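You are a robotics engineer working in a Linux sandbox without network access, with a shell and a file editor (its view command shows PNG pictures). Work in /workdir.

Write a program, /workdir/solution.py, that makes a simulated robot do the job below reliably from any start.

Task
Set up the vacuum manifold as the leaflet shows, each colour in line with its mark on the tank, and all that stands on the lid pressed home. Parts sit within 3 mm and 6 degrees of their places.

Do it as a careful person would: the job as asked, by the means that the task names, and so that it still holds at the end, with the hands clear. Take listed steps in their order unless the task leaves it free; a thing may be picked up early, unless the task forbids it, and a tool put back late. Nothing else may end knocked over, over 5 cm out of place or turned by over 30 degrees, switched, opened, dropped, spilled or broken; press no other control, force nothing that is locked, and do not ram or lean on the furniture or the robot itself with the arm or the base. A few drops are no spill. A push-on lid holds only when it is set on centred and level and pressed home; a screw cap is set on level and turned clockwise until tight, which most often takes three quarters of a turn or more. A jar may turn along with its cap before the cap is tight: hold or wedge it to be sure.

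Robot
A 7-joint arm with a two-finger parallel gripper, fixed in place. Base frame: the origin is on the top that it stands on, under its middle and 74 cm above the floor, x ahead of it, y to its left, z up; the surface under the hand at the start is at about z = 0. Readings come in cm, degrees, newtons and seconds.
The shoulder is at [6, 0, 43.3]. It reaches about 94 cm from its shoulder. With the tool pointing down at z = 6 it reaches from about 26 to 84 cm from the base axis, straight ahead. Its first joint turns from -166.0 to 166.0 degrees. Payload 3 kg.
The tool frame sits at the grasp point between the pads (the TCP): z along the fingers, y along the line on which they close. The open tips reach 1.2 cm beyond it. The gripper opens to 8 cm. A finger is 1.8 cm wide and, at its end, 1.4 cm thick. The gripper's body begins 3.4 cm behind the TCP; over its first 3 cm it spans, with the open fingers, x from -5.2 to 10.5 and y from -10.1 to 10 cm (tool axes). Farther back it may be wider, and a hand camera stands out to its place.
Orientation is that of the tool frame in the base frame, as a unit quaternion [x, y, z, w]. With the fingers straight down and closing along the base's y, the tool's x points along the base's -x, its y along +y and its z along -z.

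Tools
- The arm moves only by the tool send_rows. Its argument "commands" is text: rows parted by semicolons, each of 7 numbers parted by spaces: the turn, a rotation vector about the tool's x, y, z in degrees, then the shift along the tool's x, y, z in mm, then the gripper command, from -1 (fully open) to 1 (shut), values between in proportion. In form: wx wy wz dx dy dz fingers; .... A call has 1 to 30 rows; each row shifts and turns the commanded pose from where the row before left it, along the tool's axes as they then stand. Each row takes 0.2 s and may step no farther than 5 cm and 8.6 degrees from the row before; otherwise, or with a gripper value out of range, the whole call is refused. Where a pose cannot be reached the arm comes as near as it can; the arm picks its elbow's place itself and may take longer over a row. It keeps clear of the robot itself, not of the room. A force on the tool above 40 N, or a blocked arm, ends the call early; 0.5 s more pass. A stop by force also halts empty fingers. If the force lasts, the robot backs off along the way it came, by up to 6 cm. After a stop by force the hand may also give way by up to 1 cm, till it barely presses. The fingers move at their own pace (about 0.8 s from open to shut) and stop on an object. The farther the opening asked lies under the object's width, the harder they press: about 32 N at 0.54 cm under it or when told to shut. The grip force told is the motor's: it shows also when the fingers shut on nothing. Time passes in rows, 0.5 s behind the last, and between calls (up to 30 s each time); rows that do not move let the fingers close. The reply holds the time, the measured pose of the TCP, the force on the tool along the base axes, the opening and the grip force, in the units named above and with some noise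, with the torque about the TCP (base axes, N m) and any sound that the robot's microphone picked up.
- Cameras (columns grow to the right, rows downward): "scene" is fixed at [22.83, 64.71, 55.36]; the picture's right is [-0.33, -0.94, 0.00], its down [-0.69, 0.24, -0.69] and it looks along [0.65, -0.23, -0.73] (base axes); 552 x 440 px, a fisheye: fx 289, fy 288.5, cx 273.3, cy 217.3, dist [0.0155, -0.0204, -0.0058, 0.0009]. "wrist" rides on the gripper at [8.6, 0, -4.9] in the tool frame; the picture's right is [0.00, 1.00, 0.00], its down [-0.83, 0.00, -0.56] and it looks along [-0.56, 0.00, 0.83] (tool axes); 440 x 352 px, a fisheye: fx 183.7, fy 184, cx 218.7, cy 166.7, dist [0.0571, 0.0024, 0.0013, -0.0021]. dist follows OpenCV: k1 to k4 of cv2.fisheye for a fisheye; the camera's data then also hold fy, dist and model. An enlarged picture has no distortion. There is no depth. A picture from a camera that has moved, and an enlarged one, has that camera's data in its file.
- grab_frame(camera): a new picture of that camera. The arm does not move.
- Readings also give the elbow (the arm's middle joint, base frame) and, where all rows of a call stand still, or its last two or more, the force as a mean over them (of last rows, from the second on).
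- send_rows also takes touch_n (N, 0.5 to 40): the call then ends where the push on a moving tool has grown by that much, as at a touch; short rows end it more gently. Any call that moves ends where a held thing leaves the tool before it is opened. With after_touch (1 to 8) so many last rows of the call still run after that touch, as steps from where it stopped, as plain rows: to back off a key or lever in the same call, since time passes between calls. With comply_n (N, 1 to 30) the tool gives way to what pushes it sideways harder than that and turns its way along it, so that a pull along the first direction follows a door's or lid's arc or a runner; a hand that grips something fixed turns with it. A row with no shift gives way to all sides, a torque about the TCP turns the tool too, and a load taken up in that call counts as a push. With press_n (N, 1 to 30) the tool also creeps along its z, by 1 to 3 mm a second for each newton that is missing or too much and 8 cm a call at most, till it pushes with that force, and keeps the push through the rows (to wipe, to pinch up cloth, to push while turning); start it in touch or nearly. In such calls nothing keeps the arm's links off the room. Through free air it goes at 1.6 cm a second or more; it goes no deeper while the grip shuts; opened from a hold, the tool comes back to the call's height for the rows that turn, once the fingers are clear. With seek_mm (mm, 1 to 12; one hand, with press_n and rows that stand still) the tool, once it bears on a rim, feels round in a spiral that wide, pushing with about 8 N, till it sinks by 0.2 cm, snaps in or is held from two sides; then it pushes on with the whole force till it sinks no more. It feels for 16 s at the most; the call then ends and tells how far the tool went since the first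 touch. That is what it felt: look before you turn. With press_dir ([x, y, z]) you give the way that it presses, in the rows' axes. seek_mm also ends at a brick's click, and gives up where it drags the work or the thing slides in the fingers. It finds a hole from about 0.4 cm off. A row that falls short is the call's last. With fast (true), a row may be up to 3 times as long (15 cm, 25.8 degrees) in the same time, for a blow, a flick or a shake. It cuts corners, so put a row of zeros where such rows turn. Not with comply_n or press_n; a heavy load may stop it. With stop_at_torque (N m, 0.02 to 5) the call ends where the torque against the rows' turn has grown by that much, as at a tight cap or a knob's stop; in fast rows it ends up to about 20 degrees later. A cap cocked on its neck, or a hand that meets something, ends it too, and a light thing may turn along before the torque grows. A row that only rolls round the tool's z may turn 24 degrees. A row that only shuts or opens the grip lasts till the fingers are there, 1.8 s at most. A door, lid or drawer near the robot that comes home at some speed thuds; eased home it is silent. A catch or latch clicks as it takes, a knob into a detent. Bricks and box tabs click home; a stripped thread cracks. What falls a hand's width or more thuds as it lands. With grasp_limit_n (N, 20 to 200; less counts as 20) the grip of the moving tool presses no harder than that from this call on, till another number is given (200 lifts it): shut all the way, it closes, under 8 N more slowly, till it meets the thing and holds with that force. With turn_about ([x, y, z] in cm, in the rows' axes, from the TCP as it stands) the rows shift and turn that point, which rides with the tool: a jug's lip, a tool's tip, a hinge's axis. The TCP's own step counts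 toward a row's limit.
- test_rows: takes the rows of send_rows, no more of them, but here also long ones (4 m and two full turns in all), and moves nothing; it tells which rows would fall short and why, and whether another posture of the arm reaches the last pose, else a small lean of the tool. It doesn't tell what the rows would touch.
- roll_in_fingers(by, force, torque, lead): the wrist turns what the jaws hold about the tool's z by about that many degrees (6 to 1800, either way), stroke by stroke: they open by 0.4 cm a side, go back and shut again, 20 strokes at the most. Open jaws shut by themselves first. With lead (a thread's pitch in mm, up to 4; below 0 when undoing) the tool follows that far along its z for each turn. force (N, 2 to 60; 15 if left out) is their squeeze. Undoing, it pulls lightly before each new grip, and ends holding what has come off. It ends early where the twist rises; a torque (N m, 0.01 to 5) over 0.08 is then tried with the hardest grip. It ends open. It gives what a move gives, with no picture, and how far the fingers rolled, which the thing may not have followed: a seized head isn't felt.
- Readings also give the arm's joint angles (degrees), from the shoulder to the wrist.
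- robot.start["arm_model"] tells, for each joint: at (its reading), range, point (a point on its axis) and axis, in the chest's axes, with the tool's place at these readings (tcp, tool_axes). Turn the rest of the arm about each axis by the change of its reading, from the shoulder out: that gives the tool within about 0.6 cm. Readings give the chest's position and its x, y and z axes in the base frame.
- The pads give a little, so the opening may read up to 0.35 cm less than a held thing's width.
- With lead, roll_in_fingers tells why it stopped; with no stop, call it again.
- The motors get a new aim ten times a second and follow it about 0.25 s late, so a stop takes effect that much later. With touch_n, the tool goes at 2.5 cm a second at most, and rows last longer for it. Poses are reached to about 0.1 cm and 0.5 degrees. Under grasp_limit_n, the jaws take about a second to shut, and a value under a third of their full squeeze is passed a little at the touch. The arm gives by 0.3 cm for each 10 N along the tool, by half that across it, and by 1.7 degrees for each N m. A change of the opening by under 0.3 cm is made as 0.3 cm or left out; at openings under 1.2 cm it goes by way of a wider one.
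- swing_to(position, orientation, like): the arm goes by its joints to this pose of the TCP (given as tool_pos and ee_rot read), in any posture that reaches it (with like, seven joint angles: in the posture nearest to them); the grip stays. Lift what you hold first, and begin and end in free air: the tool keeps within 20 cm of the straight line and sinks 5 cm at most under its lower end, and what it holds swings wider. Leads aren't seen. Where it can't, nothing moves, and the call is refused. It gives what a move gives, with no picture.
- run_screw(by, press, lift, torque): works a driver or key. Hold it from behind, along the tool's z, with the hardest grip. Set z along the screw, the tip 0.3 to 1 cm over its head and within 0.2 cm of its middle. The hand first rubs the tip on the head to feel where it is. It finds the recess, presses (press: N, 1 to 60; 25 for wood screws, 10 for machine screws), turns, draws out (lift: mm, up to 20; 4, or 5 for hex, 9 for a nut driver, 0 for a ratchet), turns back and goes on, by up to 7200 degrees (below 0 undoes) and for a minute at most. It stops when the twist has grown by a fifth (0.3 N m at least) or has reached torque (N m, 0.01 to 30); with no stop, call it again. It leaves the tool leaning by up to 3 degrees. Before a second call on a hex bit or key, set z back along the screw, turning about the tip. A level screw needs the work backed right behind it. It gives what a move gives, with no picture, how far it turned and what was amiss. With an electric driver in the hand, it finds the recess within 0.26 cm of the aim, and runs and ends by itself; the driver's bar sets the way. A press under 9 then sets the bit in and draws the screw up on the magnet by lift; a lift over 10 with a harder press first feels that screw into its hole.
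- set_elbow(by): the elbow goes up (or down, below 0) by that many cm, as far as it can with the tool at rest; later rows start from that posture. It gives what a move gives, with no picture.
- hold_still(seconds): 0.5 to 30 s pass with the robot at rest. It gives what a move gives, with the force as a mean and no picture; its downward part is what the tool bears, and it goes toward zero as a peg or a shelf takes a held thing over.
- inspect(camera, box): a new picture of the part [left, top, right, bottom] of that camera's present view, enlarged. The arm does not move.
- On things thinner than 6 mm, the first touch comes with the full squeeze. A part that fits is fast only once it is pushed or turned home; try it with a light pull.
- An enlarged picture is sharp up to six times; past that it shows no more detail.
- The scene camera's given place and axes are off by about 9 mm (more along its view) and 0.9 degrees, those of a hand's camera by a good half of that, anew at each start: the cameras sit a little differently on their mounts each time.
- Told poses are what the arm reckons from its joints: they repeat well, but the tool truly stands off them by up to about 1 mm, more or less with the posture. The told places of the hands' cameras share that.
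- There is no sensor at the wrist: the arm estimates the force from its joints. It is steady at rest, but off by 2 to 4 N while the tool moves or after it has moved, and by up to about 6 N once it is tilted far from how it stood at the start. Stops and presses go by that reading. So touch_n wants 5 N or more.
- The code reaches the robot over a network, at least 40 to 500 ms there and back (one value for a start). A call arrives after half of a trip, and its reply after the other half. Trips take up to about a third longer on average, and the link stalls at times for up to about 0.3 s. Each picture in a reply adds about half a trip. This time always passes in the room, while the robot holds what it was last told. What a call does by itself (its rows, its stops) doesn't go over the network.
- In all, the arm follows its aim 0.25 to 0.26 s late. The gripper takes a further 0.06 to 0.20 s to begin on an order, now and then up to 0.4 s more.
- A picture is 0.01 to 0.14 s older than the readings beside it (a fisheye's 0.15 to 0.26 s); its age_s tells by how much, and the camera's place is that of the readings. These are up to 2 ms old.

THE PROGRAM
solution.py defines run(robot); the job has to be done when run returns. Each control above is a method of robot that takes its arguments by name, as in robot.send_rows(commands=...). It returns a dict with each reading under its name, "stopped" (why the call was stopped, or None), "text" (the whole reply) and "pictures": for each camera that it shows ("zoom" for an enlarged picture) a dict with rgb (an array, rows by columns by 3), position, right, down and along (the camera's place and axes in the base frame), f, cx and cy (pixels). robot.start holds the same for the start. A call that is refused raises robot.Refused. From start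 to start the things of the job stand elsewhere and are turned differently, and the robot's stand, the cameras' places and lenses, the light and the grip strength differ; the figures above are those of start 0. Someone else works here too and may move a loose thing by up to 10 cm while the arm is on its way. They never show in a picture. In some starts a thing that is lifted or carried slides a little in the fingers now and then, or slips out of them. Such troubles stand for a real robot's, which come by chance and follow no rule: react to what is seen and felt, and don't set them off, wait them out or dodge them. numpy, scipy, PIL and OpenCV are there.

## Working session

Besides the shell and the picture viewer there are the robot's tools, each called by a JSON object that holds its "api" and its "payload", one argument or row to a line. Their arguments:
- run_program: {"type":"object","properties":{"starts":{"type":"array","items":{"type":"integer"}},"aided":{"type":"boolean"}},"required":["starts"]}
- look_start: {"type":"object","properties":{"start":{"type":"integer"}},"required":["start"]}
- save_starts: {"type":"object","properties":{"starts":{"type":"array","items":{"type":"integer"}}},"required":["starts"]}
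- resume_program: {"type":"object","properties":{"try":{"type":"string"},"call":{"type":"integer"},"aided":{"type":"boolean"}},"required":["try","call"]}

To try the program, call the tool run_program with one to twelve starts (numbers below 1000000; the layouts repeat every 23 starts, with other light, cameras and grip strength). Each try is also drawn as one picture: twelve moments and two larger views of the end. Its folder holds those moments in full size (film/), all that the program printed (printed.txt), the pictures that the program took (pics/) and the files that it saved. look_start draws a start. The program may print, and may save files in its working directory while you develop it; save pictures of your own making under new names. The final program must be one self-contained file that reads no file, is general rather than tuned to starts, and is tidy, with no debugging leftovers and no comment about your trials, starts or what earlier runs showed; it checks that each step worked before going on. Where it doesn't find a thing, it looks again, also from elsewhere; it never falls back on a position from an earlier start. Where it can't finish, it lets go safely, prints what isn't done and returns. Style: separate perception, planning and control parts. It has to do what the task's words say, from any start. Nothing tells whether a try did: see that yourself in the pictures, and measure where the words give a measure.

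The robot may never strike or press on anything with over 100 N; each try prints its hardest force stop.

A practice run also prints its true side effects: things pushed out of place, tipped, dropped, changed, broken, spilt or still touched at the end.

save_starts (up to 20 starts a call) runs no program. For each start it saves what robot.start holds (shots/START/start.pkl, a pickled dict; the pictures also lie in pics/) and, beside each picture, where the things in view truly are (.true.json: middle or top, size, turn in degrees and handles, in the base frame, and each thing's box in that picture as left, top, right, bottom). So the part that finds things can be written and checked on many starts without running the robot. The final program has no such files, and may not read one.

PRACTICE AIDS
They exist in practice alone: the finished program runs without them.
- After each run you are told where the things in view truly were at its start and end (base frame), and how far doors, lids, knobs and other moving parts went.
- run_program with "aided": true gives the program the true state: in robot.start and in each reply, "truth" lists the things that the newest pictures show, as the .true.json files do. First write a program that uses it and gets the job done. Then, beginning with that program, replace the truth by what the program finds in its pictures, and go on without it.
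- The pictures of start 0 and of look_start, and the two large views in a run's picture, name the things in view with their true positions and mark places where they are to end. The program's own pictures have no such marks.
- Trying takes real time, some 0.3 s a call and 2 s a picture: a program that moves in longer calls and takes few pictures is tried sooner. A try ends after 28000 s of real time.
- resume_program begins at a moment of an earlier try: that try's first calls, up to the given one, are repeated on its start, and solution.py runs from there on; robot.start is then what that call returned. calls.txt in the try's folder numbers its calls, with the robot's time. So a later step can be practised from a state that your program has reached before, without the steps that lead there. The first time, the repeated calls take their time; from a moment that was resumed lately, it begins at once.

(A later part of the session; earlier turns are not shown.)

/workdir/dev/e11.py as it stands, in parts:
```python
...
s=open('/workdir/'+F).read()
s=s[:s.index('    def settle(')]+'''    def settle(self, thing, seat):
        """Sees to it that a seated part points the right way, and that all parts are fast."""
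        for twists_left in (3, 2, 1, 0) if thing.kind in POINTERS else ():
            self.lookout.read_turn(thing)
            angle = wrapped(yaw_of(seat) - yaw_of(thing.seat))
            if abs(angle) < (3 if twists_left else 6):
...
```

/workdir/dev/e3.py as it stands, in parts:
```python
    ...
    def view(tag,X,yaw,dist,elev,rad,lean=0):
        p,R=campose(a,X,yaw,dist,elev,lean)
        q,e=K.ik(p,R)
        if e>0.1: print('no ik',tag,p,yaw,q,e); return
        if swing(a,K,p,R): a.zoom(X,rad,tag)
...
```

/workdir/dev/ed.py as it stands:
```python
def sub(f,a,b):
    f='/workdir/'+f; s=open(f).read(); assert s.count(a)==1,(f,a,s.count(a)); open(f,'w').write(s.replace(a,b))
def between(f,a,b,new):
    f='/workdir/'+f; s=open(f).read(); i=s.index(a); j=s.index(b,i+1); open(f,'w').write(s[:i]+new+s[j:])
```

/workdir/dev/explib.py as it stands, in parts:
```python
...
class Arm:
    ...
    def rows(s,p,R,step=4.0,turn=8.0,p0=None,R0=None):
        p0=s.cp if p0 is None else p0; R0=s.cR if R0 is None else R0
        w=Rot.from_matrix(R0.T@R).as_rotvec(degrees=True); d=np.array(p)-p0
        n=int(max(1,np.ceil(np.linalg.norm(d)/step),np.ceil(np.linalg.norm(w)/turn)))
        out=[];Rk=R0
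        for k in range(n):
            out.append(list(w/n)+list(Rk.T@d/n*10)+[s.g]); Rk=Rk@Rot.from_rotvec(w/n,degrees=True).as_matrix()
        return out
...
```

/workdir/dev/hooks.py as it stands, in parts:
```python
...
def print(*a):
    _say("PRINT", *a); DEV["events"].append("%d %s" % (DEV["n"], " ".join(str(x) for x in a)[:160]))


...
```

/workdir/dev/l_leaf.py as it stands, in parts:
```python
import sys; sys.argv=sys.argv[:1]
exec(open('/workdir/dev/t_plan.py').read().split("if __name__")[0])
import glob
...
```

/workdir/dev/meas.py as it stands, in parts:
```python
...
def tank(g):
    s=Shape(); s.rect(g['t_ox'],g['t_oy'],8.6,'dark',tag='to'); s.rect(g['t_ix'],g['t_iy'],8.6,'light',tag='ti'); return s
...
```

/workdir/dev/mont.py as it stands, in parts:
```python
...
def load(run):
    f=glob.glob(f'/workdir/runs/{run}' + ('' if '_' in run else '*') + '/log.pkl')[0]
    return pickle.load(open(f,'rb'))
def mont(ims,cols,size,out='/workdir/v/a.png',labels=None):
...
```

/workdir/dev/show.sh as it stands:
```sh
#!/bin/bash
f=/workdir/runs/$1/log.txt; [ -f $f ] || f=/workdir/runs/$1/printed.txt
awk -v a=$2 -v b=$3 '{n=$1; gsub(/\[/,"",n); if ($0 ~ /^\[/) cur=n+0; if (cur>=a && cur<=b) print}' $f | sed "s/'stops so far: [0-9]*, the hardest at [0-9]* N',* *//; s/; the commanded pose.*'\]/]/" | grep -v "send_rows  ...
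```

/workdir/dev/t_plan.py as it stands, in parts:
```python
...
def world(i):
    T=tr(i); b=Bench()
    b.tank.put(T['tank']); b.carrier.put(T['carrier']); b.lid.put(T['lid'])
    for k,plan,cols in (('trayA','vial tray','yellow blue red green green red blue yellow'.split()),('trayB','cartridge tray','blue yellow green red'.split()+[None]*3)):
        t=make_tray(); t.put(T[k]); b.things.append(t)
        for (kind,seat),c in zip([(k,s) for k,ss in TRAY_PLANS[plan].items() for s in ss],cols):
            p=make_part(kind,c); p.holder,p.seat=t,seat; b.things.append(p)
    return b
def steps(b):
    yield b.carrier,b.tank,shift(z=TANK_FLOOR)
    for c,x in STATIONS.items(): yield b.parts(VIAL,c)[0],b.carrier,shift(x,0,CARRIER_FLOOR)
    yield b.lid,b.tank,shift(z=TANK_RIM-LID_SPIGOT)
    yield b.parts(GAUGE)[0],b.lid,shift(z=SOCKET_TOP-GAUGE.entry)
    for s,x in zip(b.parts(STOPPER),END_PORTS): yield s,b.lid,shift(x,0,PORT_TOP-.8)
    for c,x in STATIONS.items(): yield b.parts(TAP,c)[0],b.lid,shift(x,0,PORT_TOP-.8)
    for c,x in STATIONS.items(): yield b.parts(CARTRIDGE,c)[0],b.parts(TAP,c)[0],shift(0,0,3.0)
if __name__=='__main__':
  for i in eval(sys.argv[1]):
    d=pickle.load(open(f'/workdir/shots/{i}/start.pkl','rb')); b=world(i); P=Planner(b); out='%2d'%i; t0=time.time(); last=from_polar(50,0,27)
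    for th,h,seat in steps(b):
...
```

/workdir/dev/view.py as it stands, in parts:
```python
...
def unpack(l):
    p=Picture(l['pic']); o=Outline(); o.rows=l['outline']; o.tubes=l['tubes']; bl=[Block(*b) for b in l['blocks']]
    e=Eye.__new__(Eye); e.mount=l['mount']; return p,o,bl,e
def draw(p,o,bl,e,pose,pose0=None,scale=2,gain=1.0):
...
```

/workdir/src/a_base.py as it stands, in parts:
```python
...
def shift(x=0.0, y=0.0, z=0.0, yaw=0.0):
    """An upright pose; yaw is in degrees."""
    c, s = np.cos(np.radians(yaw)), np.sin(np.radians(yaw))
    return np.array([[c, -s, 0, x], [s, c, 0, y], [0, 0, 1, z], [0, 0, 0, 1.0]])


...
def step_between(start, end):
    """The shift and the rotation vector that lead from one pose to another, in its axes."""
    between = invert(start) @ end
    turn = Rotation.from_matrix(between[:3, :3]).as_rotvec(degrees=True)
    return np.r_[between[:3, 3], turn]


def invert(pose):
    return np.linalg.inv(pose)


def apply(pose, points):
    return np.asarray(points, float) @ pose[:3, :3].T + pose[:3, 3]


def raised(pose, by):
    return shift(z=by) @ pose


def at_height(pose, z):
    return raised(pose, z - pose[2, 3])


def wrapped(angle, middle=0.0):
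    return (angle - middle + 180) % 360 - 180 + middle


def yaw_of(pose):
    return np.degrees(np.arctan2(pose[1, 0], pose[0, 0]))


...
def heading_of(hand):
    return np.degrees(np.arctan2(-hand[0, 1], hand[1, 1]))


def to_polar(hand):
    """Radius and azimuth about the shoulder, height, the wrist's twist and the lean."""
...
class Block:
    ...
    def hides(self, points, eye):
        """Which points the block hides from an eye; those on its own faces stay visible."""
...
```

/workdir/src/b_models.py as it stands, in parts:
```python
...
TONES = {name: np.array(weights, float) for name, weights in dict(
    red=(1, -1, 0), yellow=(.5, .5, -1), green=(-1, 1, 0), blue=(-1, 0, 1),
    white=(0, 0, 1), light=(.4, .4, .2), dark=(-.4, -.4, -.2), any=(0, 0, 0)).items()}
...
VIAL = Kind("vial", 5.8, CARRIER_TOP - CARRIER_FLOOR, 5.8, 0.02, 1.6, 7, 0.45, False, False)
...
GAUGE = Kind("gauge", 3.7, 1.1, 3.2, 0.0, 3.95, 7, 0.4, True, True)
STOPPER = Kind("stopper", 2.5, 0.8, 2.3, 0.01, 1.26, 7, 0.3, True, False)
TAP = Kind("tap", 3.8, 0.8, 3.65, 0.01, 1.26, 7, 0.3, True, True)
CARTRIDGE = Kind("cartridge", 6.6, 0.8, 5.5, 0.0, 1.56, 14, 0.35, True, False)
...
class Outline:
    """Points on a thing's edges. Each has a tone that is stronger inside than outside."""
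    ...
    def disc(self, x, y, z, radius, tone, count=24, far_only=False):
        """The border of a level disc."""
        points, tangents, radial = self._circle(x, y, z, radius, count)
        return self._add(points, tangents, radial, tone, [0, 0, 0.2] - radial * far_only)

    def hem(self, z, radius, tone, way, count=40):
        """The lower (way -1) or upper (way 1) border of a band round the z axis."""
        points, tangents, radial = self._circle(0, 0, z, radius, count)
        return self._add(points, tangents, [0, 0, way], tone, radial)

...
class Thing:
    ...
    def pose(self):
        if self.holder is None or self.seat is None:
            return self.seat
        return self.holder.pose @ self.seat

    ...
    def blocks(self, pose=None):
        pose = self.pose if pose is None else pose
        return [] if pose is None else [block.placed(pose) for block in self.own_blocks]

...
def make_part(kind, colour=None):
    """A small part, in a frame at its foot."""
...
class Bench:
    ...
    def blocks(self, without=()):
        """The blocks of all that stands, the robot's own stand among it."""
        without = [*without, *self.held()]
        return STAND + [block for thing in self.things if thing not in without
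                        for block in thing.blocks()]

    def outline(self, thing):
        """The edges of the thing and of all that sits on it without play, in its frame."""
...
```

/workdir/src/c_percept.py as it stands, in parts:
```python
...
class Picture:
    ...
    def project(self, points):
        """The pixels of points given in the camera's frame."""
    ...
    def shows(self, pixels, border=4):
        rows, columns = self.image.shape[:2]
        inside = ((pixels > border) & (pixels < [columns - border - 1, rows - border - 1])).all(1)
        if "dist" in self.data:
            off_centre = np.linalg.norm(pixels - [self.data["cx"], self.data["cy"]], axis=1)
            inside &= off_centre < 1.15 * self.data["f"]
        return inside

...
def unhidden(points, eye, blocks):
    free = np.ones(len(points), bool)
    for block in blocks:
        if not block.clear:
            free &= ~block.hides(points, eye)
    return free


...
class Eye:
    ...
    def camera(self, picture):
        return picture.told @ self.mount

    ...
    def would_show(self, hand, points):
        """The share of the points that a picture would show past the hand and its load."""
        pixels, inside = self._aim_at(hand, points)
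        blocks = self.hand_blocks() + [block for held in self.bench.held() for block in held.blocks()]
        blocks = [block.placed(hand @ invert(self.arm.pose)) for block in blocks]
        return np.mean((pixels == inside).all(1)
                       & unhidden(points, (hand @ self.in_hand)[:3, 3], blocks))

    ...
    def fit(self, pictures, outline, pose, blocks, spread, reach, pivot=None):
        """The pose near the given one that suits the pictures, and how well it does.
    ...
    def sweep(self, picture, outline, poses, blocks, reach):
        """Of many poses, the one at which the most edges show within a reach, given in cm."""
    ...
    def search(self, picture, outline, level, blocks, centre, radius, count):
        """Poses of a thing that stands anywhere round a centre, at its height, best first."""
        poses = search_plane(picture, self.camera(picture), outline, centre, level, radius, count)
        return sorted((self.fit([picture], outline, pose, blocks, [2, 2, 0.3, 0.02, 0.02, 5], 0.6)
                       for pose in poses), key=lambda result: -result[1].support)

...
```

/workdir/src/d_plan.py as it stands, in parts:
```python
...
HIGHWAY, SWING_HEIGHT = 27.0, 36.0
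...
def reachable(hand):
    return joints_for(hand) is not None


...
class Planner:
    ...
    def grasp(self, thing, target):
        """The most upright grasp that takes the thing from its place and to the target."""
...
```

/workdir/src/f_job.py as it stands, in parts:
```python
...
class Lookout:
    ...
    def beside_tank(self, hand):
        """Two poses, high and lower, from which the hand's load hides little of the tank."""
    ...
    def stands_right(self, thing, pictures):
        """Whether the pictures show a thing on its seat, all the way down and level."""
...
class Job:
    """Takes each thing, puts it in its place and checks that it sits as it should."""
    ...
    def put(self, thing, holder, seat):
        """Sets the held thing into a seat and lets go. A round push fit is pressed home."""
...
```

```bash
cd /workdir; cat > dev/t_side.py <<'EOF'
import sys; A=sys.argv[1:]; sys.argv=sys.argv[:1]
exec(open('/workdir/dev/t_plan.py').read().split("if __name__")[0])
exec(open('/workdir/src/e_control.py').read()); exec(open('/workdir/src/f_job.py').read())
np.set_printoptions(precision=2)
class R:
    def __init__(s,d): s.start=d
rng=np.random.default_rng(1)
for i in eval(A[0]):
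  for rep in range(int(A[1])):
    d=pickle.load(open(f'/workdir/shots/{i}/start.pkl','rb')); j=Job(R(d)); b=world(i)
    j.bench=j.eye.bench=j.planner.bench=j.lookout.bench=b; out='%2d'%i
    if rep: b.lid.put(shift(*rng.uniform(-1,1,2)*[.7,.7])@b.lid.pose@shift(yaw=rng.uniform(-3,3)))
    for th,h,seat in list(steps(b))[:6]:
        if not th.small:
            try: g=j.planner.grasp(th,h.pose@seat)
            except Stuck: out+=' STUCK'; th.put(h.pose@seat,h); continue
            j.arm.pose=j.arm.aim=th.pose@g.hand; j.arm.opening=th.kind.width; th.put(th.pose,j.arm)
            hand=h.pose@seat@g.hand; t0=time.time(); v=j.lookout.beside_tank(hand); rim=apply(b.tank.pose,b.tank.outline.rows[:,0])
            out+=' | %s tw %4.0f>%4.0f lean %3.0f shown %s reach %s at %s %.0f (%.1fs)'%(th.name,to_polar(j.arm.pose)[3],to_polar(hand)[3],to_polar(hand)[4],np.array([j.eye.would_show(x,rim) for x in v]),[int(reachable(x)) for x in v],
                  np.rint(apply(invert(b.tank.pose),v[0][:3,3])[:2]),wrapped(heading_of(v[0])-heading_of(hand)),time.time()-t0)
        th.put(h.pose@seat,h)
    print(out,flush=True)
EOF
export OMP_NUM_THREADS=1 OPENBLAS_NUM_THREADS=1; python3 dev/t_side.py "range(23)" 1
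```

```text
 0 | carrier tw  -20> -37 lean   8 shown [1. 1.] reach [1, 1] at [  8. -16.] 0 (0.1s) | lid tw  -26> -37 lean  -8 shown [0.84 1.  ] reach [1, 1] at [ -0. -16.] 0 (0.1s)
 1 | carrier tw   -2>  -6 lean  12 shown [1. 1.] reach [1, 1] at [  8. -16.] 0 (0.1s) | lid tw  -43>  -6 lean -12 shown [1. 1.] reach [1, 1] at [  0. -16.] 0 (0.1s)
 2 | carrier tw   15> -17 lean   0 shown [1. 1.] reach [1, 1] at [  0. -16.] 0 (0.1s) | lid tw  131>-197 lean   8 shown [0.5  0.89] reach [1, 1] at [  0. -16.] 0 (0.1s)
 3 | carrier tw  -31> -26 lean   4 shown [1.   0.96] reach [1, 1] at [  0. -16.] 0 (0.1s) | lid tw  -45> -26 lean -20 shown [1. 1.] reach [1, 1] at [  0. -16.] 0 (0.1s)
 4 | carrier tw   -9> -20 lean   4 shown [1.   0.96] reach [1, 1] at [ -0. -16.] 0 (0.1s) | lid tw  -41> -20 lean -12 shown [1. 1.] reach [1, 1] at [ -0. -16.] 0 (0.1s)
 5 | carrier tw  -15>  -1 lean   4 shown [1.   0.96] reach [1, 1] at [  0. -16.] 0 (0.1s) | lid tw  -35>  14 lean -12 shown [0.53 1.  ] reach [1, 1] at [  0. -16.] 0 (0.1s)
 6 | carrier tw    3> -18 lean  12 shown [1. 1.] reach [1, 1] at [  8. -16.] 0 (0.1s) | lid tw  -57> -18 lean   0 shown [0.76 1.  ] reach [1, 1] at [  8. -16.] 15 (0.1s)
 7 | carrier tw  -56>  -4 lean   8 shown [1. 1.] reach [1, 1] at [  8. -16.] 0 (0.1s) | lid tw  128>-154 lean   8 shown [0.99 1.  ] reach [1, 1] at [ -8. -16.] 0 (0.1s)
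 8 | carrier tw    4> -25 lean   0 shown [1. 1.] reach [1, 1] at [  0. -16.] 0 (0.1s) | lid tw  -69> -40 lean   0 shown [1. 1.] reach [1, 1] at [ -0. -16.] -15 (0.1s)
 9 | carrier tw   16> -15 lean   0 shown [1. 1.] reach [1, 1] at [  0. -16.] 0 (0.1s) | lid tw -203>-195 lean  12 shown [0.41 0.49] reach [1, 1] at [  0. -16.] 0 (0.1s)
10 | carrier tw   -2>  -6 lean  12 shown [1. 1.] reach [1, 1] at [  8. -16.] 0 (0.1s) | lid tw -209>-186 lean   8 shown [0.5 0.9] reach [1, 1] at [ -0. -16.] 0 (0.1s)
11 | carrier tw    2>  -7 lean   0 shown [1. 1.] reach [1, 1] at [  0. -16.] 0 (0.1s) | lid tw -207>-187 lean  12 shown [0.43 0.66] reach [1, 1] at [  0. -16.] 0 (0.1s)
12 | carrier tw  -44>  -9 lean   8 shown [1. 1.] reach [1, 1] at [  8. -16.] 0 (0.1s) | lid tw  -32>  -9 lean  -8 shown [0.84 1.  ] reach [1, 1] at [  0. -16.] 0 (0.1s)
13 | carrier tw  -15> -15 lean   4 shown [1.   0.96] reach [1, 1] at [  0. -16.] 0 (0.1s) | lid tw  -35> -15 lean -12 shown [1. 1.] reach [1, 1] at [  0. -16.] 0 (0.1s)
14 | carrier tw   -6>  -6 lean   0 shown [1. 1.] reach [1, 1] at [ -0. -16.] 0 (0.1s) | lid tw  -44>   9 lean -12 shown [0.53 1.  ] reach [1, 1] at [ -0. -16.] 0 (0.1s)
15 | carrier tw  -34>  -7 lean  16 shown [1. 1.] reach [1, 1] at [  8. -16.] 0 (0.1s) | lid tw  -11>  38 lean -16 shown [0.36 0.51] reach [1, 1] at [ -8. -16.] -30 (0.1s)
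16 | carrier tw   -5>  -2 lean   8 shown [1. 1.] reach [1, 1] at [  8. -16.] 0 (0.1s) | lid tw    7>  -2 lean -12 shown [1. 1.] reach [1, 1] at [ -0. -16.] 0 (0.1s)
17 | carrier tw    7> -22 lean   0 shown [1. 1.] reach [1, 1] at [ -0. -16.] 0 (0.1s) | lid tw  -41>  -7 lean -12 shown [0.53 1.  ] reach [1, 1] at [ -0. -16.] 0 (0.1s)
18 | carrier tw    2>   2 lean  12 shown [1. 1.] reach [1, 1] at [  8. -16.] 0 (0.1s) | lid tw  -31> -13 lean -12 shown [1. 1.] reach [1, 1] at [  0. -16.] 0 (0.1s)
19 | carrier tw    8>   3 lean   4 shown [1.   0.96] reach [1, 1] at [  0. -16.] 0 (0.1s) | lid tw   -1> -12 lean -16 shown [1. 1.] reach [1, 1] at [  0. -16.] 0 (0.1s)
20 | carrier tw  -23>  -1 lean   8 shown [1. 1.] reach [1, 1] at [  8. -16.] 0 (0.1s) | lid tw  -23>  -1 lean -20 shown [1. 1.] reach [1, 1] at [  0. -16.] 0 (0.1s)
21 | carrier tw    4>   4 lean   0 shown [1. 1.] reach [1, 1] at [ -0. -16.] 0 (0.0s) | lid tw  -45>   4 lean -16 shown [1. 1.] reach [1, 1] at [ -0. -16.] 0 (0.1s)
22 | carrier tw    5> -13 lean   0 shown [1. 1.] reach [1, 1] at [ -0. -16.] 0 (0.0s) | lid tw -205>-193 lean   8 shown [0.5  0.89] reach [1, 1] at [ -0. -16.] 0 (0.1s)
```

```bash
cd /workdir; cat dev/mont.py | head -20; cat > dev/t_bias.py <<'EOF'
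import sys; sys.argv=sys.argv[:1]
exec(open('/workdir/dev/view.py').read().split("if __name__")[0])
import re
def T(l,n):
    t=l['truth']; t=t['things'] if isinstance(t,dict) else t
    c=[x for x in t or [] if n in x['name']]; return c[0] if c else None
for run in sorted(glob.glob('/workdir/runs/01[578]_start*')):
    run=run.split('/')[-1]
    try: L=load(run)
    except Exception: continue
    txt=open(f'/workdir/runs/{run}/log.txt').read()
    m=re.search(r'calibrate True \[.*?\] \[(.*?)\] (\S+)',txt)
    if not m: continue
    cal=shift(*map(float,m.group(1).split()),float(m.group(2)))
    out='%-12s'%run
    for name,cz in (('carrier',3.2),('lid',1.9)):
        idx=[i for i,l in enumerate(L) if l['tag'].endswith('locate_held '+name)]
        if len(idx)<2: continue
        i=idx[1]; k=max(j for j in range(i) if L[j]['tag'].endswith('locate tank'))
        tt=T(L[k],'tank'); th=T(L[i],name if name=='lid' else 'vial carrier')
        if not tt or not th: continue
        tank=L[k]['pose']; R=tank[:3,:3]
        et=(np.array(tt['centre'])-apply(tank,[1.05,0,4.3]))@R
        ec=(np.array(tt['centre'])-apply(cal,[1.05,0,4.3]))@R
        if abs(ec[0])>1.5: ec=(np.array(tt['centre'])-apply(cal,[-1.05,0,4.3]))@R
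        eh=(np.array(th['centre'])-apply(L[i]['pose'],[0,0,cz]))@R
        out+=' | %s cal %5.2f %5.2f tank %5.2f %5.2f held %5.2f %5.2f  NET %5.2f %5.2f'%(name[:3],*ec[:2],*et[:2],*eh[:2],*(eh-et)[:2])
    print(out)
EOF
python3 dev/t_bias.py
```

```text
import sys,pickle,cv2,numpy as np,glob
def load(run):
    f=glob.glob(f'/workdir/runs/{run}' + ('' if '_' in run else '*') + '/log.pkl')[0]
    return pickle.load(open(f,'rb'))
def mont(ims,cols,size,out='/workdir/v/a.png',labels=None):
    o=[]
    for i,im in enumerate(ims):
        s=size/max(im.shape[:2]); im=cv2.resize(im,None,fx=s,fy=s,interpolation=cv2.INTER_CUBIC if s>1 else cv2.INTER_AREA)
        c=np.zeros((size,size,3),np.uint8); c[:im.shape[0],:im.shape[1]]=im[:size,:size]
        if labels: cv2.putText(c,labels[i],(4,14),0,0.45,(255,0,255),1,cv2.LINE_AA)
        o.append(c)
    while len(o)%cols: o.append(np.zeros_like(o[0]))
    cv2.imwrite(out,np.vstack([np.hstack(o[i:i+cols]) for i in range(0,len(o),cols)])[:,:,::-1])
if __name__=='__main__':
    L=load(sys.argv[1])
    if len(sys.argv)<3:
        for i,l in enumerate(L): print(i,l['tag'],l['pic']['rgb'].shape,l['pic']['f'])
    else:
        idx=eval(sys.argv[2]); mont([L[i]['pic']['rgb'] for i in idx],int(sys.argv[3]),int(sys.argv[4]),labels=[f"{i} {L[i]['tag']}" for i in idx])
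015_start13 
015_start14 
015_start15 
015_start16 
015_start17 
015_start18 
015_start19 
015_start20 
015_start21 
015_start22 
015_start5  
015_start8  
017_start23 
017_start24  | car cal -0.00 -0.10 tank -0.05 -0.08 held -0.03 -0.06  NET  0.02  0.02 | lid cal -0.00 -0.10 tank -0.04 -0.10 held -0.17 -0.02  NET -0.13  0.09
017_start25  | car cal  0.11 -0.06 tank  0.13 -0.09 held  0.17  0.07  NET  0.04  0.17 | lid cal  0.11 -0.06 tank  0.15 -0.10 held  0.14 -0.01  NET -0.02  0.09
017_start26  | car cal -0.06  0.04 tank -0.05  0.07 held -0.05 -0.00  NET  0.01 -0.07 | lid cal -0.06  0.04 tank -0.04  0.01 held -0.02 -0.06  NET  0.02 -0.07
017_start27  | car cal -0.12  0.02 tank -0.02 -0.03 held -0.05 -0.02  NET -0.03  0.01 | lid cal -0.12  0.02 tank -0.02  0.00 held -0.08  0.08  NET -0.05  0.08
017_start28  | car cal -0.08 -0.01 tank -0.02 -0.04 held -0.11 -0.04  NET -0.09 -0.00 | lid cal -0.08 -0.01 tank  0.00 -0.02 held -0.10 -0.09  NET -0.10 -0.07
018_start29  | car cal -0.02  0.09 tank -0.05  0.09 held  0.02  0.04  NET  0.07 -0.05 | lid cal -0.02  0.09 tank -0.06  0.11 held  0.02  0.10  NET  0.09 -0.01
018_start30  | car cal -0.03 -0.01 tank  0.09 -0.03 held -0.06 -0.07  NET -0.15 -0.04 | lid cal -0.03 -0.01 tank  0.18 -0.05 held  0.09 -0.04  NET -0.09  0.01
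018_start31  | car cal  0.10 -0.04 tank  0.16 -0.06 held  0.06  0.04  NET -0.10  0.10 | lid cal  0.10 -0.04 tank  0.17 -0.06 held  0.06  0.00  NET -0.11  0.06
018_start32  | car cal  0.10  0.07 tank  0.12  0.03 held  0.06  0.08  NET -0.06  0.05
018_start33  | car cal -0.09 -0.05 tank  0.00 -0.08 held -0.06 -0.05  NET -0.06  0.03 | lid cal -0.09 -0.05 tank  0.06  0.02 held -0.01  0.03  NET -0.07  0.01
018_start34  | car cal -0.08  0.02 tank -0.08  0.01 held -0.03  0.08  NET  0.05  0.06 | lid cal -0.08  0.02 tank -0.02  0.04 held -0.09  0.06  NET -0.07  0.02
018_start35  | car cal  0.03  0.17 tank  0.06  0.16 held  0.08  0.07  NET  0.03 -0.10 | lid cal  0.03  0.17 tank  0.06  0.17 held  0.09  0.10  NET  0.04 -0.08
018_start36  | car cal -0.17  0.00 tank -0.23 -0.02 held -0.15  0.04  NET  0.08  0.06 | lid cal -0.17  0.00 tank -0.18 -0.01 held -0.09  0.00  NET  0.09  0.01
018_start37  | car cal  0.04  0.06 tank -0.08  0.09 held  0.03  0.04  NET  0.11 -0.04 | lid cal  0.04  0.06 tank -0.06  0.06 held  0.01  0.05  NET  0.07 -0.01
018_start39  | car cal  0.12 -0.11 tank  0.11 -0.07 held  0.09 -0.06  NET -0.02  0.01 | lid cal  0.12 -0.11 tank  0.14 -0.14 held  0.09 -0.05  NET -0.05  0.09
018_start40  | car cal  0.08 -0.07 tank  0.11 -0.04 held  0.01 -0.08  NET -0.10 -0.04 | lid cal  0.08 -0.07 tank  0.13 -0.03 held  0.09 -0.08  NET -0.04 -0.05
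```

```bash
cd /workdir; cat > /tmp/t.py <<'EOF'
import sys; sys.argv=sys.argv[:1]
exec(open('/workdir/dev/view.py').read().split("if __name__")[0])
L=load('018_start32')
for l in L:
    if l['tag'] in('121 locate tank','144 locate tank'):
        p,o,bl,e=unpack(l); pose=l['pose0']; cam=e.camera(p)
        print('hand in tank',apply(invert(pose),l['hand'][:3,3]),to_polar(l['hand']),heading_of(l['hand'])-yaw_of(pose),'cam',apply(invert(pose),cam[:3,3]))
        pts=apply(pose,o.rows[:,0]); px=p.project(apply(invert(cam),pts))
        print('shown',p.shows(px).mean(),[ (i,round(b.hides(pts,cam[:3,3]).mean(),2)) for i,b in enumerate(bl) if not b.clear and b.hides(pts,cam[:3,3]).any()],len(bl),l['nriders'])
        print(unhidden(pts,cam[:3,3],bl).mean())
EOF
python3 /tmp/t.py; dev/show.sh 018_start32 116 121; sed -n 115,122p runs/018_start32/calls.txt
```

```text
hand in tank [  0.05 -15.99  27.02] [  46.01   12.16   27.02 -174.85   11.6 ] -0.029963961058967925 cam [ -9.12 -16.41  29.61]
shown 1.0 [(50, np.float64(1.0))] 58 13
0.0
hand in tank [  0.08 -15.99  27.11] [  45.99   12.16   27.11 -174.71   11.82] 0.13300911367932144 cam [ -9.11 -16.42  29.66]
shown 1.0 [(50, np.float64(1.0))] 58 13
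0.0
[119 190] SWING [-44.7, -3.2, 17.5, 147.4, -2.7, 47.5, -192.0] [-32.2, -3.2, 5.0, 147.5, -3.7, 47.4, -191.3] [0.04 0.03 0.02] None
[121 193]    fit locate tank sup 0.00 n 0 [0. 0. 0. 0. 0. 0.]
[121 193] PRINT Trying again, because the tank is not where it was.
115 181.4 s send_rows
116 182.4 s send_rows
117 186.9 s send_rows
118 188.2 s send_rows
119 189.5 s swing_to
120 193.3 s send_rows
121 193.4 s inspect
122 194.7 s swing_to
```

```bash
cd /workdir; cat > /tmp/e1.py <<'EOF'
exec(open('/workdir/dev/ed.py').read())
J='src/f_job.py'
between(J,'    def beside_tank(self, hand):','    def stands_right(','''    def beside_tank(self, hand):
        """Two poses, high and lower, from which the hand's load hides little of the tank."""
        tank = self.bench.tank
        rim, options = apply(tank.pose, tank.outline.rows[:, 0]), []
        for x, y, turn, z in itertools.product((0, -8, 8), (-16, -20, -24), range(-60, 61, 20),
                                               (HIGHWAY, 22)):
            aside = tank.pose @ shift(x, y, 0, turn) @ invert(tank.pose)
            views = [at_height(aside @ hand, height) for height in (HIGHWAY, z, z - 4)]
            if all(map(reachable, views)):
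                shown = min(self.eye.would_show(view, rim) for view in views[1:])
                options.append((shown + 0.01 * (y + z - abs(x)) - 0.004 * abs(turn), views))
        return max(options, key=lambda option: option[0])[1]

''')
EOF
python3 /tmp/e1.py; sed -i 's/np.array(\[j.eye.would_show(x,rim) for x in v\])/np.array([j.eye.would_show(x,rim) for x in v[1:]])/; s/apply(invert(b.tank.pose),v\[0\]\[:3,3\])\[:2\]/apply(invert(b.tank.pose),v[1][:3,3])/' dev/t_side.py
export OMP_NUM_THREADS=1 OPENBLAS_NUM_THREADS=1; python3 dev/t_side.py "[i for i in range(200,280) if i%23 in (2,5,9,10,11,15,22) and i!=273]" 1 | cut -d'|' -f1,3
```

```text
206 | lid tw -205>-193 lean   8 shown [1. 1.] reach [1, 1, 1] at [ -8. -20.  27.] 0 (0.3s)
209 | lid tw  131>-197 lean   8 shown [1. 1.] reach [1, 1, 1] at [ -8. -20.  27.] 0 (0.5s)
212 | lid tw  -35>  14 lean -12 shown [1. 1.] reach [1, 1, 1] at [  0. -20.  27.] 0 (0.6s)
216 | lid tw -203>-195 lean  12 shown [0.96 0.99] reach [1, 1, 1] at [ -8. -24.  22.] 20 (0.5s)
217 | lid tw -209>-186 lean   8 shown [0.84 0.82] reach [1, 1, 1] at [ -0. -20.  27.] 0 (0.3s)
218 | lid tw -207>-187 lean  12 shown [1.   0.82] reach [1, 1, 1] at [ -8. -24.  27.] 0 (0.3s)
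222 | lid tw  -11>  37 lean -16 shown [0.84 0.95] reach [1, 1, 1] at [ -8. -24.  27.] 0 (0.3s)
229 | lid tw -205>-193 lean   8 shown [1. 1.] reach [1, 1, 1] at [ -8. -20.  27.] 0 (0.3s)
232 | lid tw  131>-197 lean   8 shown [0.84 0.82] reach [1, 1, 1] at [  0. -20.  27.] 0 (0.3s)
235 | lid tw  -35>  14 lean -12 shown [1. 1.] reach [1, 1, 1] at [  0. -20.  27.] 0 (0.3s)
239 | lid tw -203>-195 lean  12 shown [0.96 0.99] reach [1, 1, 1] at [ -8. -24.  22.] 20 (0.3s)
240 | lid tw -209>-186 lean   8 shown [0.84 0.81] reach [1, 1, 1] at [ -0. -20.  27.] 0 (0.3s)
241 | lid tw -207>-187 lean  12 shown [1.   0.83] reach [1, 1, 1] at [ -8. -24.  27.] 0 (0.3s)
245 | lid tw  -11>  38 lean -16 shown [0.84 0.95] reach [1, 1, 1] at [ -8. -24.  27.] 0 (0.3s)
252 | lid tw -205>-193 lean   8 shown [1. 1.] reach [1, 1, 1] at [ -8. -20.  27.] 0 (0.3s)
255 | lid tw  131>-197 lean   8 shown [1. 1.] reach [1, 1, 1] at [ -8. -20.  27.] 0 (0.3s)
258 | lid tw  -35>  14 lean -12 shown [1. 1.] reach [1, 1, 1] at [  0. -20.  27.] 0 (0.3s)
262 | lid tw -203>-195 lean  12 shown [0.99 0.82] reach [1, 1, 1] at [ -8. -24.  27.] 0 (0.4s)
263 | lid tw -209>-186 lean   8 shown [0.84 0.82] reach [1, 1, 1] at [ -0. -20.  27.] 0 (0.3s)
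264 | lid tw -207>-187 lean  12 shown [1.   0.83] reach [1, 1, 1] at [ -8. -24.  27.] 0 (0.3s)
268 | lid tw  -11>  37 lean -16 shown [0.84 0.94] reach [1, 1, 1] at [ -8. -24.  27.] 0 (0.3s)
275 | lid tw -205>-193 lean   8 shown [0.84 0.82] reach [1, 1, 1] at [ -0. -20.  27.] 0 (0.2s)
278 | lid tw  131>-197 lean   8 shown [0.84 0.82] reach [1, 1, 1] at [  0. -20.  27.] 0 (0.2s)
```

```bash
cd /workdir; cat > dev/t_hand2.py <<'EOF'
import sys; A=sys.argv[1:]; sys.argv=sys.argv[:1]
exec(open('/workdir/dev/view.py').read().split("if __name__")[0])
import time,collections
KINDS={k.name:k for k in (VIAL,GAUGE,STOPPER,TAP,CARTRIDGE)}
CEN=dict(vial=(0,0,2.9),gauge=(0,0,1.85),stopper=(0,0,1.25),tap=(0,-.3,1.9),cartridge=(0,0,3.3))
def entries(pat):
    for run in sorted(glob.glob('/workdir/runs/'+pat)):
        run=run.split('/')[-1]
        try: L=load(run)
        except Exception: continue
        for l in L:
            if ' sweep ' in l['tag'] and l['name'].split()[-1] in KINDS: yield run,l
def setup(l):
    w=l['name'].split(); part=make_part(KINDS[w[-1]],w[0] if len(w)>1 else None)
    p,o,bl,e=unpack(l); return part,p,bl,e
def truth(l,part,pose):
    t=l['truth']; t=t['things'] if isinstance(t,dict) else t
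    me=apply(pose,CEN[part.kind.name]); c=[x for x in t or [] if part.name in x['name'] and np.linalg.norm(me-x['centre'])<2]
    return c[0] if c else None
if __name__=='__main__':
    S=collections.defaultdict(list); ims=[];lab=[]
    for run,l in entries(A[0]):
        part,p,bl,e=setup(l); hand=l['hand']; pose0=l['pose0']
        t=truth(l,part,pose0)
        if t is None: continue
        d=(np.array(t['centre'])-apply(pose0,CEN[part.kind.name]))@hand[:3,:3]
        if np.abs(d).max()>.2 or t['tilt']>1: continue
        p.riders=[]; own=part.blocks(pose0)
        pose,f=e.fit([p],part.outline,pose0,bl+own,[0.05,0.1,0.1,.01,2,0.01],0.25,hand)
        foot=(pose-pose0)[:3,3]@hand[:3,:3]
        S[part.kind.name].append([f.support,f.count,*f.values[[0,1,2,4]],foot[0],foot[2],d[0],d[2]])
        if f.support<.45 and len(ims)<12: ims.append(draw(p,part.outline,bl+own,e,pose,pose0,gain=1.3)); lab.append(run+l['tag']+' %.2f'%f.support)
    print('sup n | dx dy dz tilt | footx footz | true dx dz')
    for k,v in S.items():
        v=np.array(v); print(k,len(v),'\n mean',v.mean(0),'\n std ',v.std(0),'\n min ',v.min(0),'\n max ',v.max(0))
    if ims: mont(ims,4,440,labels=lab)
EOF
export OMP_NUM_THREADS=1 OPENBLAS_NUM_THREADS=1; python3 dev/t_hand2.py "018_start*"
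```

```text
sup n | dx dy dz tilt | footx footz | true dx dz
vial 86 
 mean [ 0.67 49.59  0.01  0.01 -0.03 -0.79 -0.07 -0.03  0.02  0.08] 
 std  [0.08 2.54 0.02 0.04 0.04 0.15 0.02 0.04 0.07 0.05] 
 min  [ 0.43 43.   -0.04 -0.08 -0.1  -1.2  -0.12 -0.14 -0.18 -0.02] 
 max  [ 0.84 54.    0.05  0.12  0.06 -0.42 -0.02  0.06  0.18  0.17]
stopper 22 
 mean [ 0.57 28.59  0.01  0.01  0.02  0.7   0.04  0.02  0.03 -0.02] 
 std  [0.05 1.8  0.02 0.03 0.03 0.47 0.03 0.03 0.08 0.05] 
 min  [ 0.44 25.   -0.01 -0.05 -0.04  0.01 -0.   -0.04 -0.16 -0.11] 
 max  [ 0.62 32.    0.05  0.06  0.08  1.69  0.11  0.08  0.13  0.08]
tap 70 
 mean [ 0.5  36.44  0.01  0.   -0.06  0.1   0.01 -0.06  0.05  0.04] 
 std  [0.09 7.15 0.01 0.04 0.04 0.75 0.06 0.04 0.08 0.05] 
 min  [ 0.31 16.   -0.02 -0.13 -0.14 -1.92 -0.14 -0.14 -0.13 -0.06] 
 max  [ 0.71 48.    0.04  0.09  0.04  1.58  0.14  0.04  0.19  0.18]
cartridge 62 
 mean [ 0.58 49.92 -0.02  0.01  0.01 -0.19 -0.04  0.01 -0.01  0.05] 
 std  [0.07 7.99 0.02 0.04 0.03 1.08 0.1  0.03 0.07 0.04] 
 min  [ 0.38 33.   -0.07 -0.07 -0.08 -3.77 -0.38 -0.08 -0.17 -0.03] 
 max  [ 0.72 64.    0.03  0.09  0.07  0.53  0.03  0.07  0.16  0.16]
```

```bash
cd /workdir; sed -i 's/if f.support<.45 and len(ims)<12/if abs(f.values[4])>1.3 and part.kind is not STOPPER and len(ims)<12/; s/lab.append(run+l\[.tag.\]+. %.2f.%f.support)/lab.append(run[9:]+" "+l["tag"]+" %.2f %.1f"%(f.support,f.values[4]))/' dev/t_hand2.py; export OMP_NUM_THREADS=1 OPENBLAS_NUM_THREADS=1; python3 dev/t_hand2.py "018_start*" >/dev/null
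```

```text
(no output)
```

View /workdir/v/a.png

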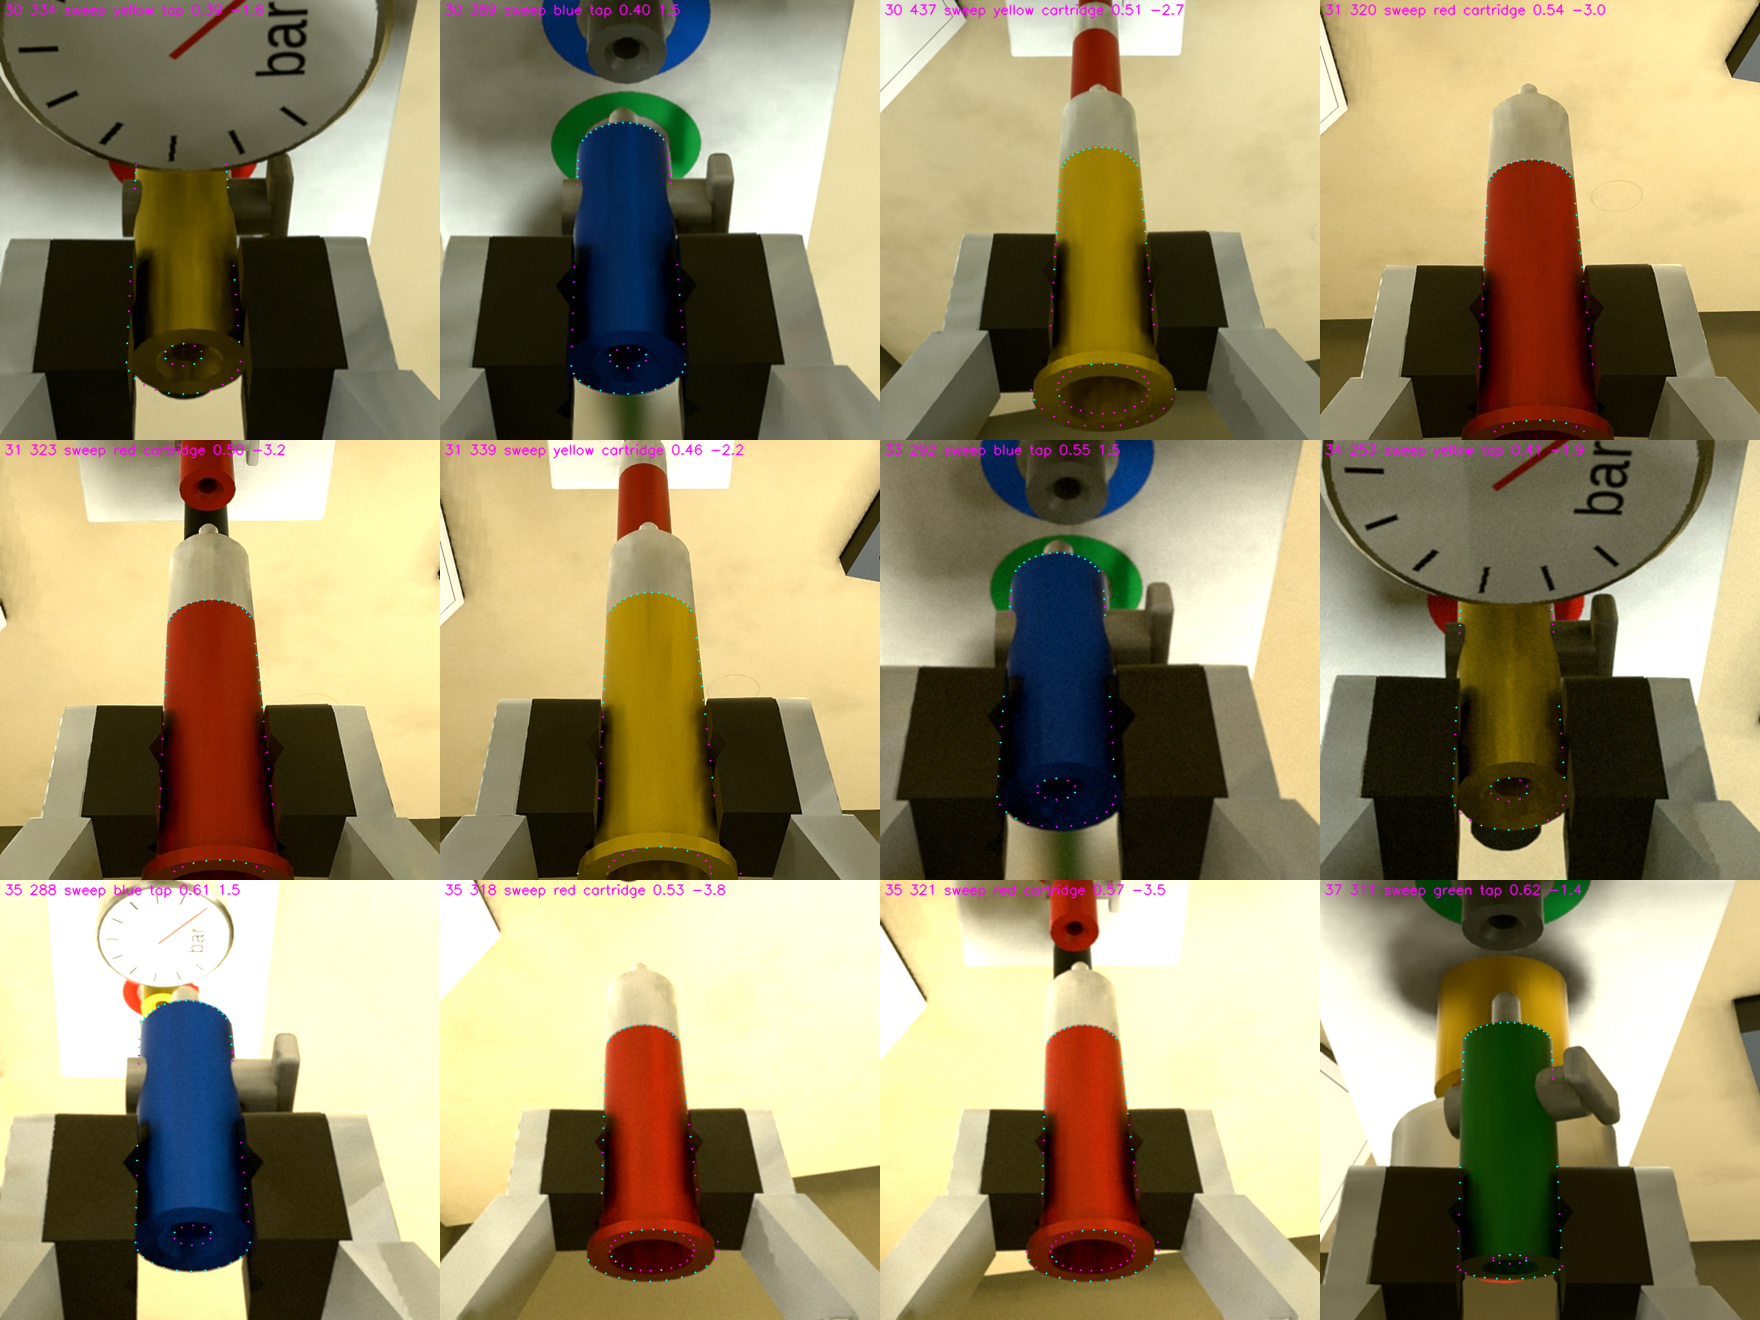

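```bash
cd /workdir; cat > /tmp/t.py <<'EOF'
import sys; sys.argv=sys.argv[:1]
exec(open('/workdir/dev/t_hand2.py').read().split("if __name__=='__main__':\n    S=")[0].replace("A=sys.argv[1:];",""))
last=None
for run,l in entries('018_start*'):
    part,p,bl,e=setup(l); hand=l['hand']; pose0=l['pose0']
    if part.kind is not CARTRIDGE: continue
    t=truth(l,part,pose0)
    if t is None or t['tilt']>1: continue
    d=(np.array(t['centre'])-apply(pose0,CEN['cartridge']))@hand[:3,:3]
    p.riders=[]; tone=TONES[part.colour]
    def zof(o,zs):
        return e.sweep(p,o,[raised(pose0,z) for z in zs],[],0.02)[2,3]-pose0[2,3]
    zs=np.arange(-.5,.5,.01)
    if (run,part.name)==last: continue
    last=run,part.name
    print(run[9:],'%-17s'%part.name,'lean %3.0f'%to_polar(hand)[4],'true',d,'hem %.2f'%zof(Outline().hem(2.65,.78,tone,-1),zs),'top %.2f'%zof(Outline().disc(0,0,6.65,.635,-tone).disc(0,0,6.65,1.,tone,24,True),zs),'bottom %.2f'%zof(Outline().hem(.8,.78,TONES['any'],-1),zs),t.get('size'))
EOF
export OMP_NUM_THREADS=1 OPENBLAS_NUM_THREADS=1; python3 /tmp/t.py
```

```text
29 red cartridge     lean  -8 true [-0.02 -0.04  0.1 ] hem -0.01 top 0.00 bottom 0.22 [2.0, 2.0, 6.6]
29 yellow cartridge  lean   0 true [0.   0.01 0.05] hem 0.06 top 0.03 bottom 0.17 [2.0, 2.0, 6.6]
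29 green cartridge   lean   4 true [-0.06 -0.02  0.02] hem 0.05 top 0.03 bottom -0.44 [2.0, 2.0, 6.6]
29 blue cartridge    lean   0 true [0.04 0.03 0.01] hem 0.01 top 0.00 bottom 0.20 [2.0, 2.0, 6.6]
30 red cartridge     lean   8 true [0.02 0.01 0.13] hem 0.02 top -0.15 bottom 0.18 [2.0, 2.0, 6.6]
30 yellow cartridge  lean   0 true [-0.02  0.03  0.09] hem 0.11 top 0.05 bottom 0.20 [2.0, 2.0, 6.6]
30 green cartridge   lean  -4 true [-0.02  0.03  0.16] hem 0.03 top -0.03 bottom 0.17 [2.0, 2.0, 6.6]
30 blue cartridge    lean  -0 true [-0.05 -0.05  0.15] hem 0.04 top -0.01 bottom 0.17 [2.0, 2.0, 6.6]
31 red cartridge     lean   4 true [-0.07  0.02  0.05] hem 0.08 top -0.08 bottom 0.32 [2.0, 2.0, 6.6]
31 yellow cartridge  lean   0 true [0.06 0.01 0.07] hem 0.02 top 0.02 bottom 0.22 [2.0, 2.0, 6.6]
31 green cartridge   lean  -4 true [0.02 0.   0.03] hem 0.08 top 0.06 bottom 0.25 [2.0, 2.0, 6.6]
31 blue cartridge    lean   0 true [0.16 0.05 0.05] hem -0.02 top 0.00 bottom 0.16 [2.0, 2.0, 6.6]
33 red cartridge     lean -12 true [-0.02  0.06 -0.01] hem -0.02 top 0.01 bottom 0.19 [2.0, 2.0, 6.6]
33 yellow cartridge  lean   0 true [-0.14 -0.01  0.13] hem 0.03 top 0.04 bottom 0.24 [2.0, 2.0, 6.6]
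33 green cartridge   lean  -4 true [-0.09  0.05  0.08] hem 0.06 top 0.00 bottom 0.35 [2.0, 2.0, 6.6]
33 blue cartridge    lean   0 true [-0.07 -0.04  0.02] hem 0.00 top 0.00 bottom 0.12 [2.0, 2.0, 6.6]
35 red cartridge     lean   4 true [ 0.01 -0.09  0.04] hem 0.24 top -0.01 bottom 0.49 [2.0, 2.0, 6.6]
35 yellow cartridge  lean  -0 true [ 0.05 -0.09  0.05] hem 0.13 top 0.07 bottom 0.23 [2.0, 2.0, 6.6]
35 green cartridge   lean  -4 true [ 0.15 -0.07  0.07] hem 0.06 top -0.01 bottom 0.24 [2.0, 2.0, 6.6]
35 blue cartridge    lean   0 true [ 0.11 -0.07  0.05] hem -0.01 top -0.04 bottom 0.13 [2.0, 2.0, 6.6]
36 red cartridge     lean  -7 true [-0.06  0.03 -0.03] hem 0.02 top 0.01 bottom 0.20 [2.0, 2.0, 6.6]
36 yellow cartridge  lean  -0 true [-0.05 -0.04  0.03] hem -0.01 top 0.00 bottom 0.18 [2.0, 2.0, 6.6]
36 green cartridge   lean  -4 true [-0.05 -0.01  0.09] hem 0.05 top 0.01 bottom 0.17 [2.0, 2.0, 6.6]
36 blue cartridge    lean   0 true [-0.09  0.04  0.07] hem 0.02 top -0.04 bottom 0.12 [2.0, 2.0, 6.6]
37 red cartridge     lean   8 true [-0.08 -0.07  0.02] hem 0.14 top 0.06 bottom 0.36 [2.0, 2.0, 6.6]
37 yellow cartridge  lean   0 true [ 0.03 -0.03  0.02] hem -0.02 top -0.01 bottom 0.18 [2.0, 2.0, 6.6]
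37 green cartridge   lean  -4 true [-0.02 -0.04  0.02] hem 0.05 top -0.01 bottom 0.24 [2.0, 2.0, 6.6]
37 blue cartridge    lean   0 true [-0.02 -0.    0.01] hem 0.02 top -0.03 bottom 0.16 [2.0, 2.0, 6.6]
40 red cartridge     lean  -4 true [ 0.07 -0.02  0.07] hem -0.01 top -0.06 bottom 0.22 [2.0, 2.0, 6.6]
40 yellow cartridge  lean  -0 true [ 0.06 -0.    0.26] hem -0.14 top -0.19 bottom -0.05 [2.0, 2.0, 6.6]
40 green cartridge   lean  -0 true [ 0.05 -0.01  0.05] hem -0.05 top -0.04 bottom 0.13 [2.0, 2.0, 6.6]
40 blue cartridge    lean  -0 true [0.07 0.   0.05] hem 0.06 top -0.01 bottom 0.19 [2.0, 2.0, 6.6]
```

```bash
cd /workdir; cat > /tmp/t.py <<'EOF'
import sys; sys.argv=sys.argv[:1]
exec(open('/workdir/dev/t_hand2.py').read().split("if __name__=='__main__':\n    S=")[0].replace("A=sys.argv[1:];",""))
ims=[];lab=[];last=None
for run,l in entries('018_start35'):
    part,p,bl,e=setup(l); hand=l['hand']; pose0=l['pose0']
    if part.kind is not CARTRIDGE or part.colour=='green' or part.name==last: continue
    last=part.name
    t=truth(l,part,pose0); print(part.name,t,'cam in part',apply(invert(pose0),e.camera(p)[:3,3]),'cam in hand',apply(invert(hand),e.camera(p)[:3,3]),'part in hand',step_between(hand,pose0),to_polar(hand))
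    o=part.outline.hem(.8,.78,TONES['any'],-1).hem(0,.2,TONES['any'],-1,12)
    ims.append(draw(p,o,[],e,pose0,pose0,gain=.9)); lab.append(l['tag'])
mont(ims,3,640,labels=lab)
EOF
export OMP_NUM_THREADS=1 OPENBLAS_NUM_THREADS=1; python3 /tmp/t.py; dev/show.sh 018_start35 308 330
```

```text
red cartridge {'name': 'red cartridge', 'centre': [28.1, -56.0, 24.7], 'size': [2.0, 2.0, 6.6], 'yaw': -77.0, 'tilt': 1, 'foot_top_z': [21.4, 28.0]} cam in part [-8.61 -2.73 10.22] cam in hand [ 8.72 -0.39 -5.31] part in hand [   0.45   -0.      5.53   22.87 -174.45   -1.08] [ 60.24 -68.4   26.98  -8.26   4.23]
yellow cartridge {'name': 'yellow cartridge', 'centre': [26.4, -53.2, 24.6], 'size': [2.0, 2.0, 6.6], 'yaw': 118.0, 'tilt': 1, 'foot_top_z': [21.3, 28.0]} cam in part [ 8.69  0.43 10.83] cam in hand [ 8.78 -0.4  -5.29] part in hand [  0.12   0.     5.56 179.94   0.42  -0.24] [ 57.13 -68.9   26.91  -7.72  -0.04]
blue cartridge {'name': 'blue cartridge', 'centre': [21.2, -44.1, 24.8], 'size': [2.0, 2.0, 6.6], 'yaw': 151.0, 'tilt': 0, 'foot_top_z': [21.5, 28.1]} cam in part [ 7.73 -4.1  10.75] cam in hand [ 8.78 -0.44 -5.29] part in hand [  0.07   0.     5.49 173.35 -47.3   -0.21] [ 46.78 -70.82  27.04 -12.66   0.38]
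[308 540] SWING [-55.0, 1.9, -15.7, 143.5, 0.8, 34.8, -11.5] [-55.0, 2.0, -15.7, 143.4, 0.9, 34.8, -11.5] [-0.03 -0.04  0.01] None
[311 550]    fit locate cartridge tray sup 0.85 n 230 [ 0.05  0.01  0.05 -0.    0.   -0.09]
[317 568]    fit locate lid sup 0.73 n 285 [-0.06  0.02 -0.05  0.   -0.   -0.1 ]
[318 568]    sweep red cartridge [0.14 0.  ]
[318 568]    TRUE held red cartridge [ 0.01 -0.09  0.04] yaw -1.9 tilt 1/0.3
[320 571]    fit locate lid sup 0.75 n 527 [ 0.02  0.01 -0.01  0.   -0.   -0.01]
[321 571]    sweep red cartridge [0.07 0.  ]
[321 571]    TRUE held red cartridge [-0.07 -0.08 -0.01] yaw -2.3 tilt 0/0.2
[321 571]    lower cartridge home [ 28.19 -56.01  18.43]
[323 576]       ~  ['heard: snap', 'stopped in row 10: TOUCH'] [28.18, -56.14, 18.38] F [0.6, -0.7, 2.8] op 1.46
[323 576]    LOWERED cartridge True [-0.01 -0.13 -0.05] [0.6, -0.7, 2.8]
[324 578]       ~ 20 [] [28.18, -56.11, 18.35] F [-0.1, 1.0, 20.5] op 1.46
[325 579]       ~ 2 [] [28.19, -56.14, 18.38] F [0.6, -0.8, 2.5] op 1.46
[327 582] GRASP yellow cartridge [ 33.55 -59.72   6.55 -14.26   0.  ] ways 11 11
[330 589]    fit locate cartridge tray sup 0.81 n 264 [-0.07  0.01  0.08 -0.   -0.    0.01]
```

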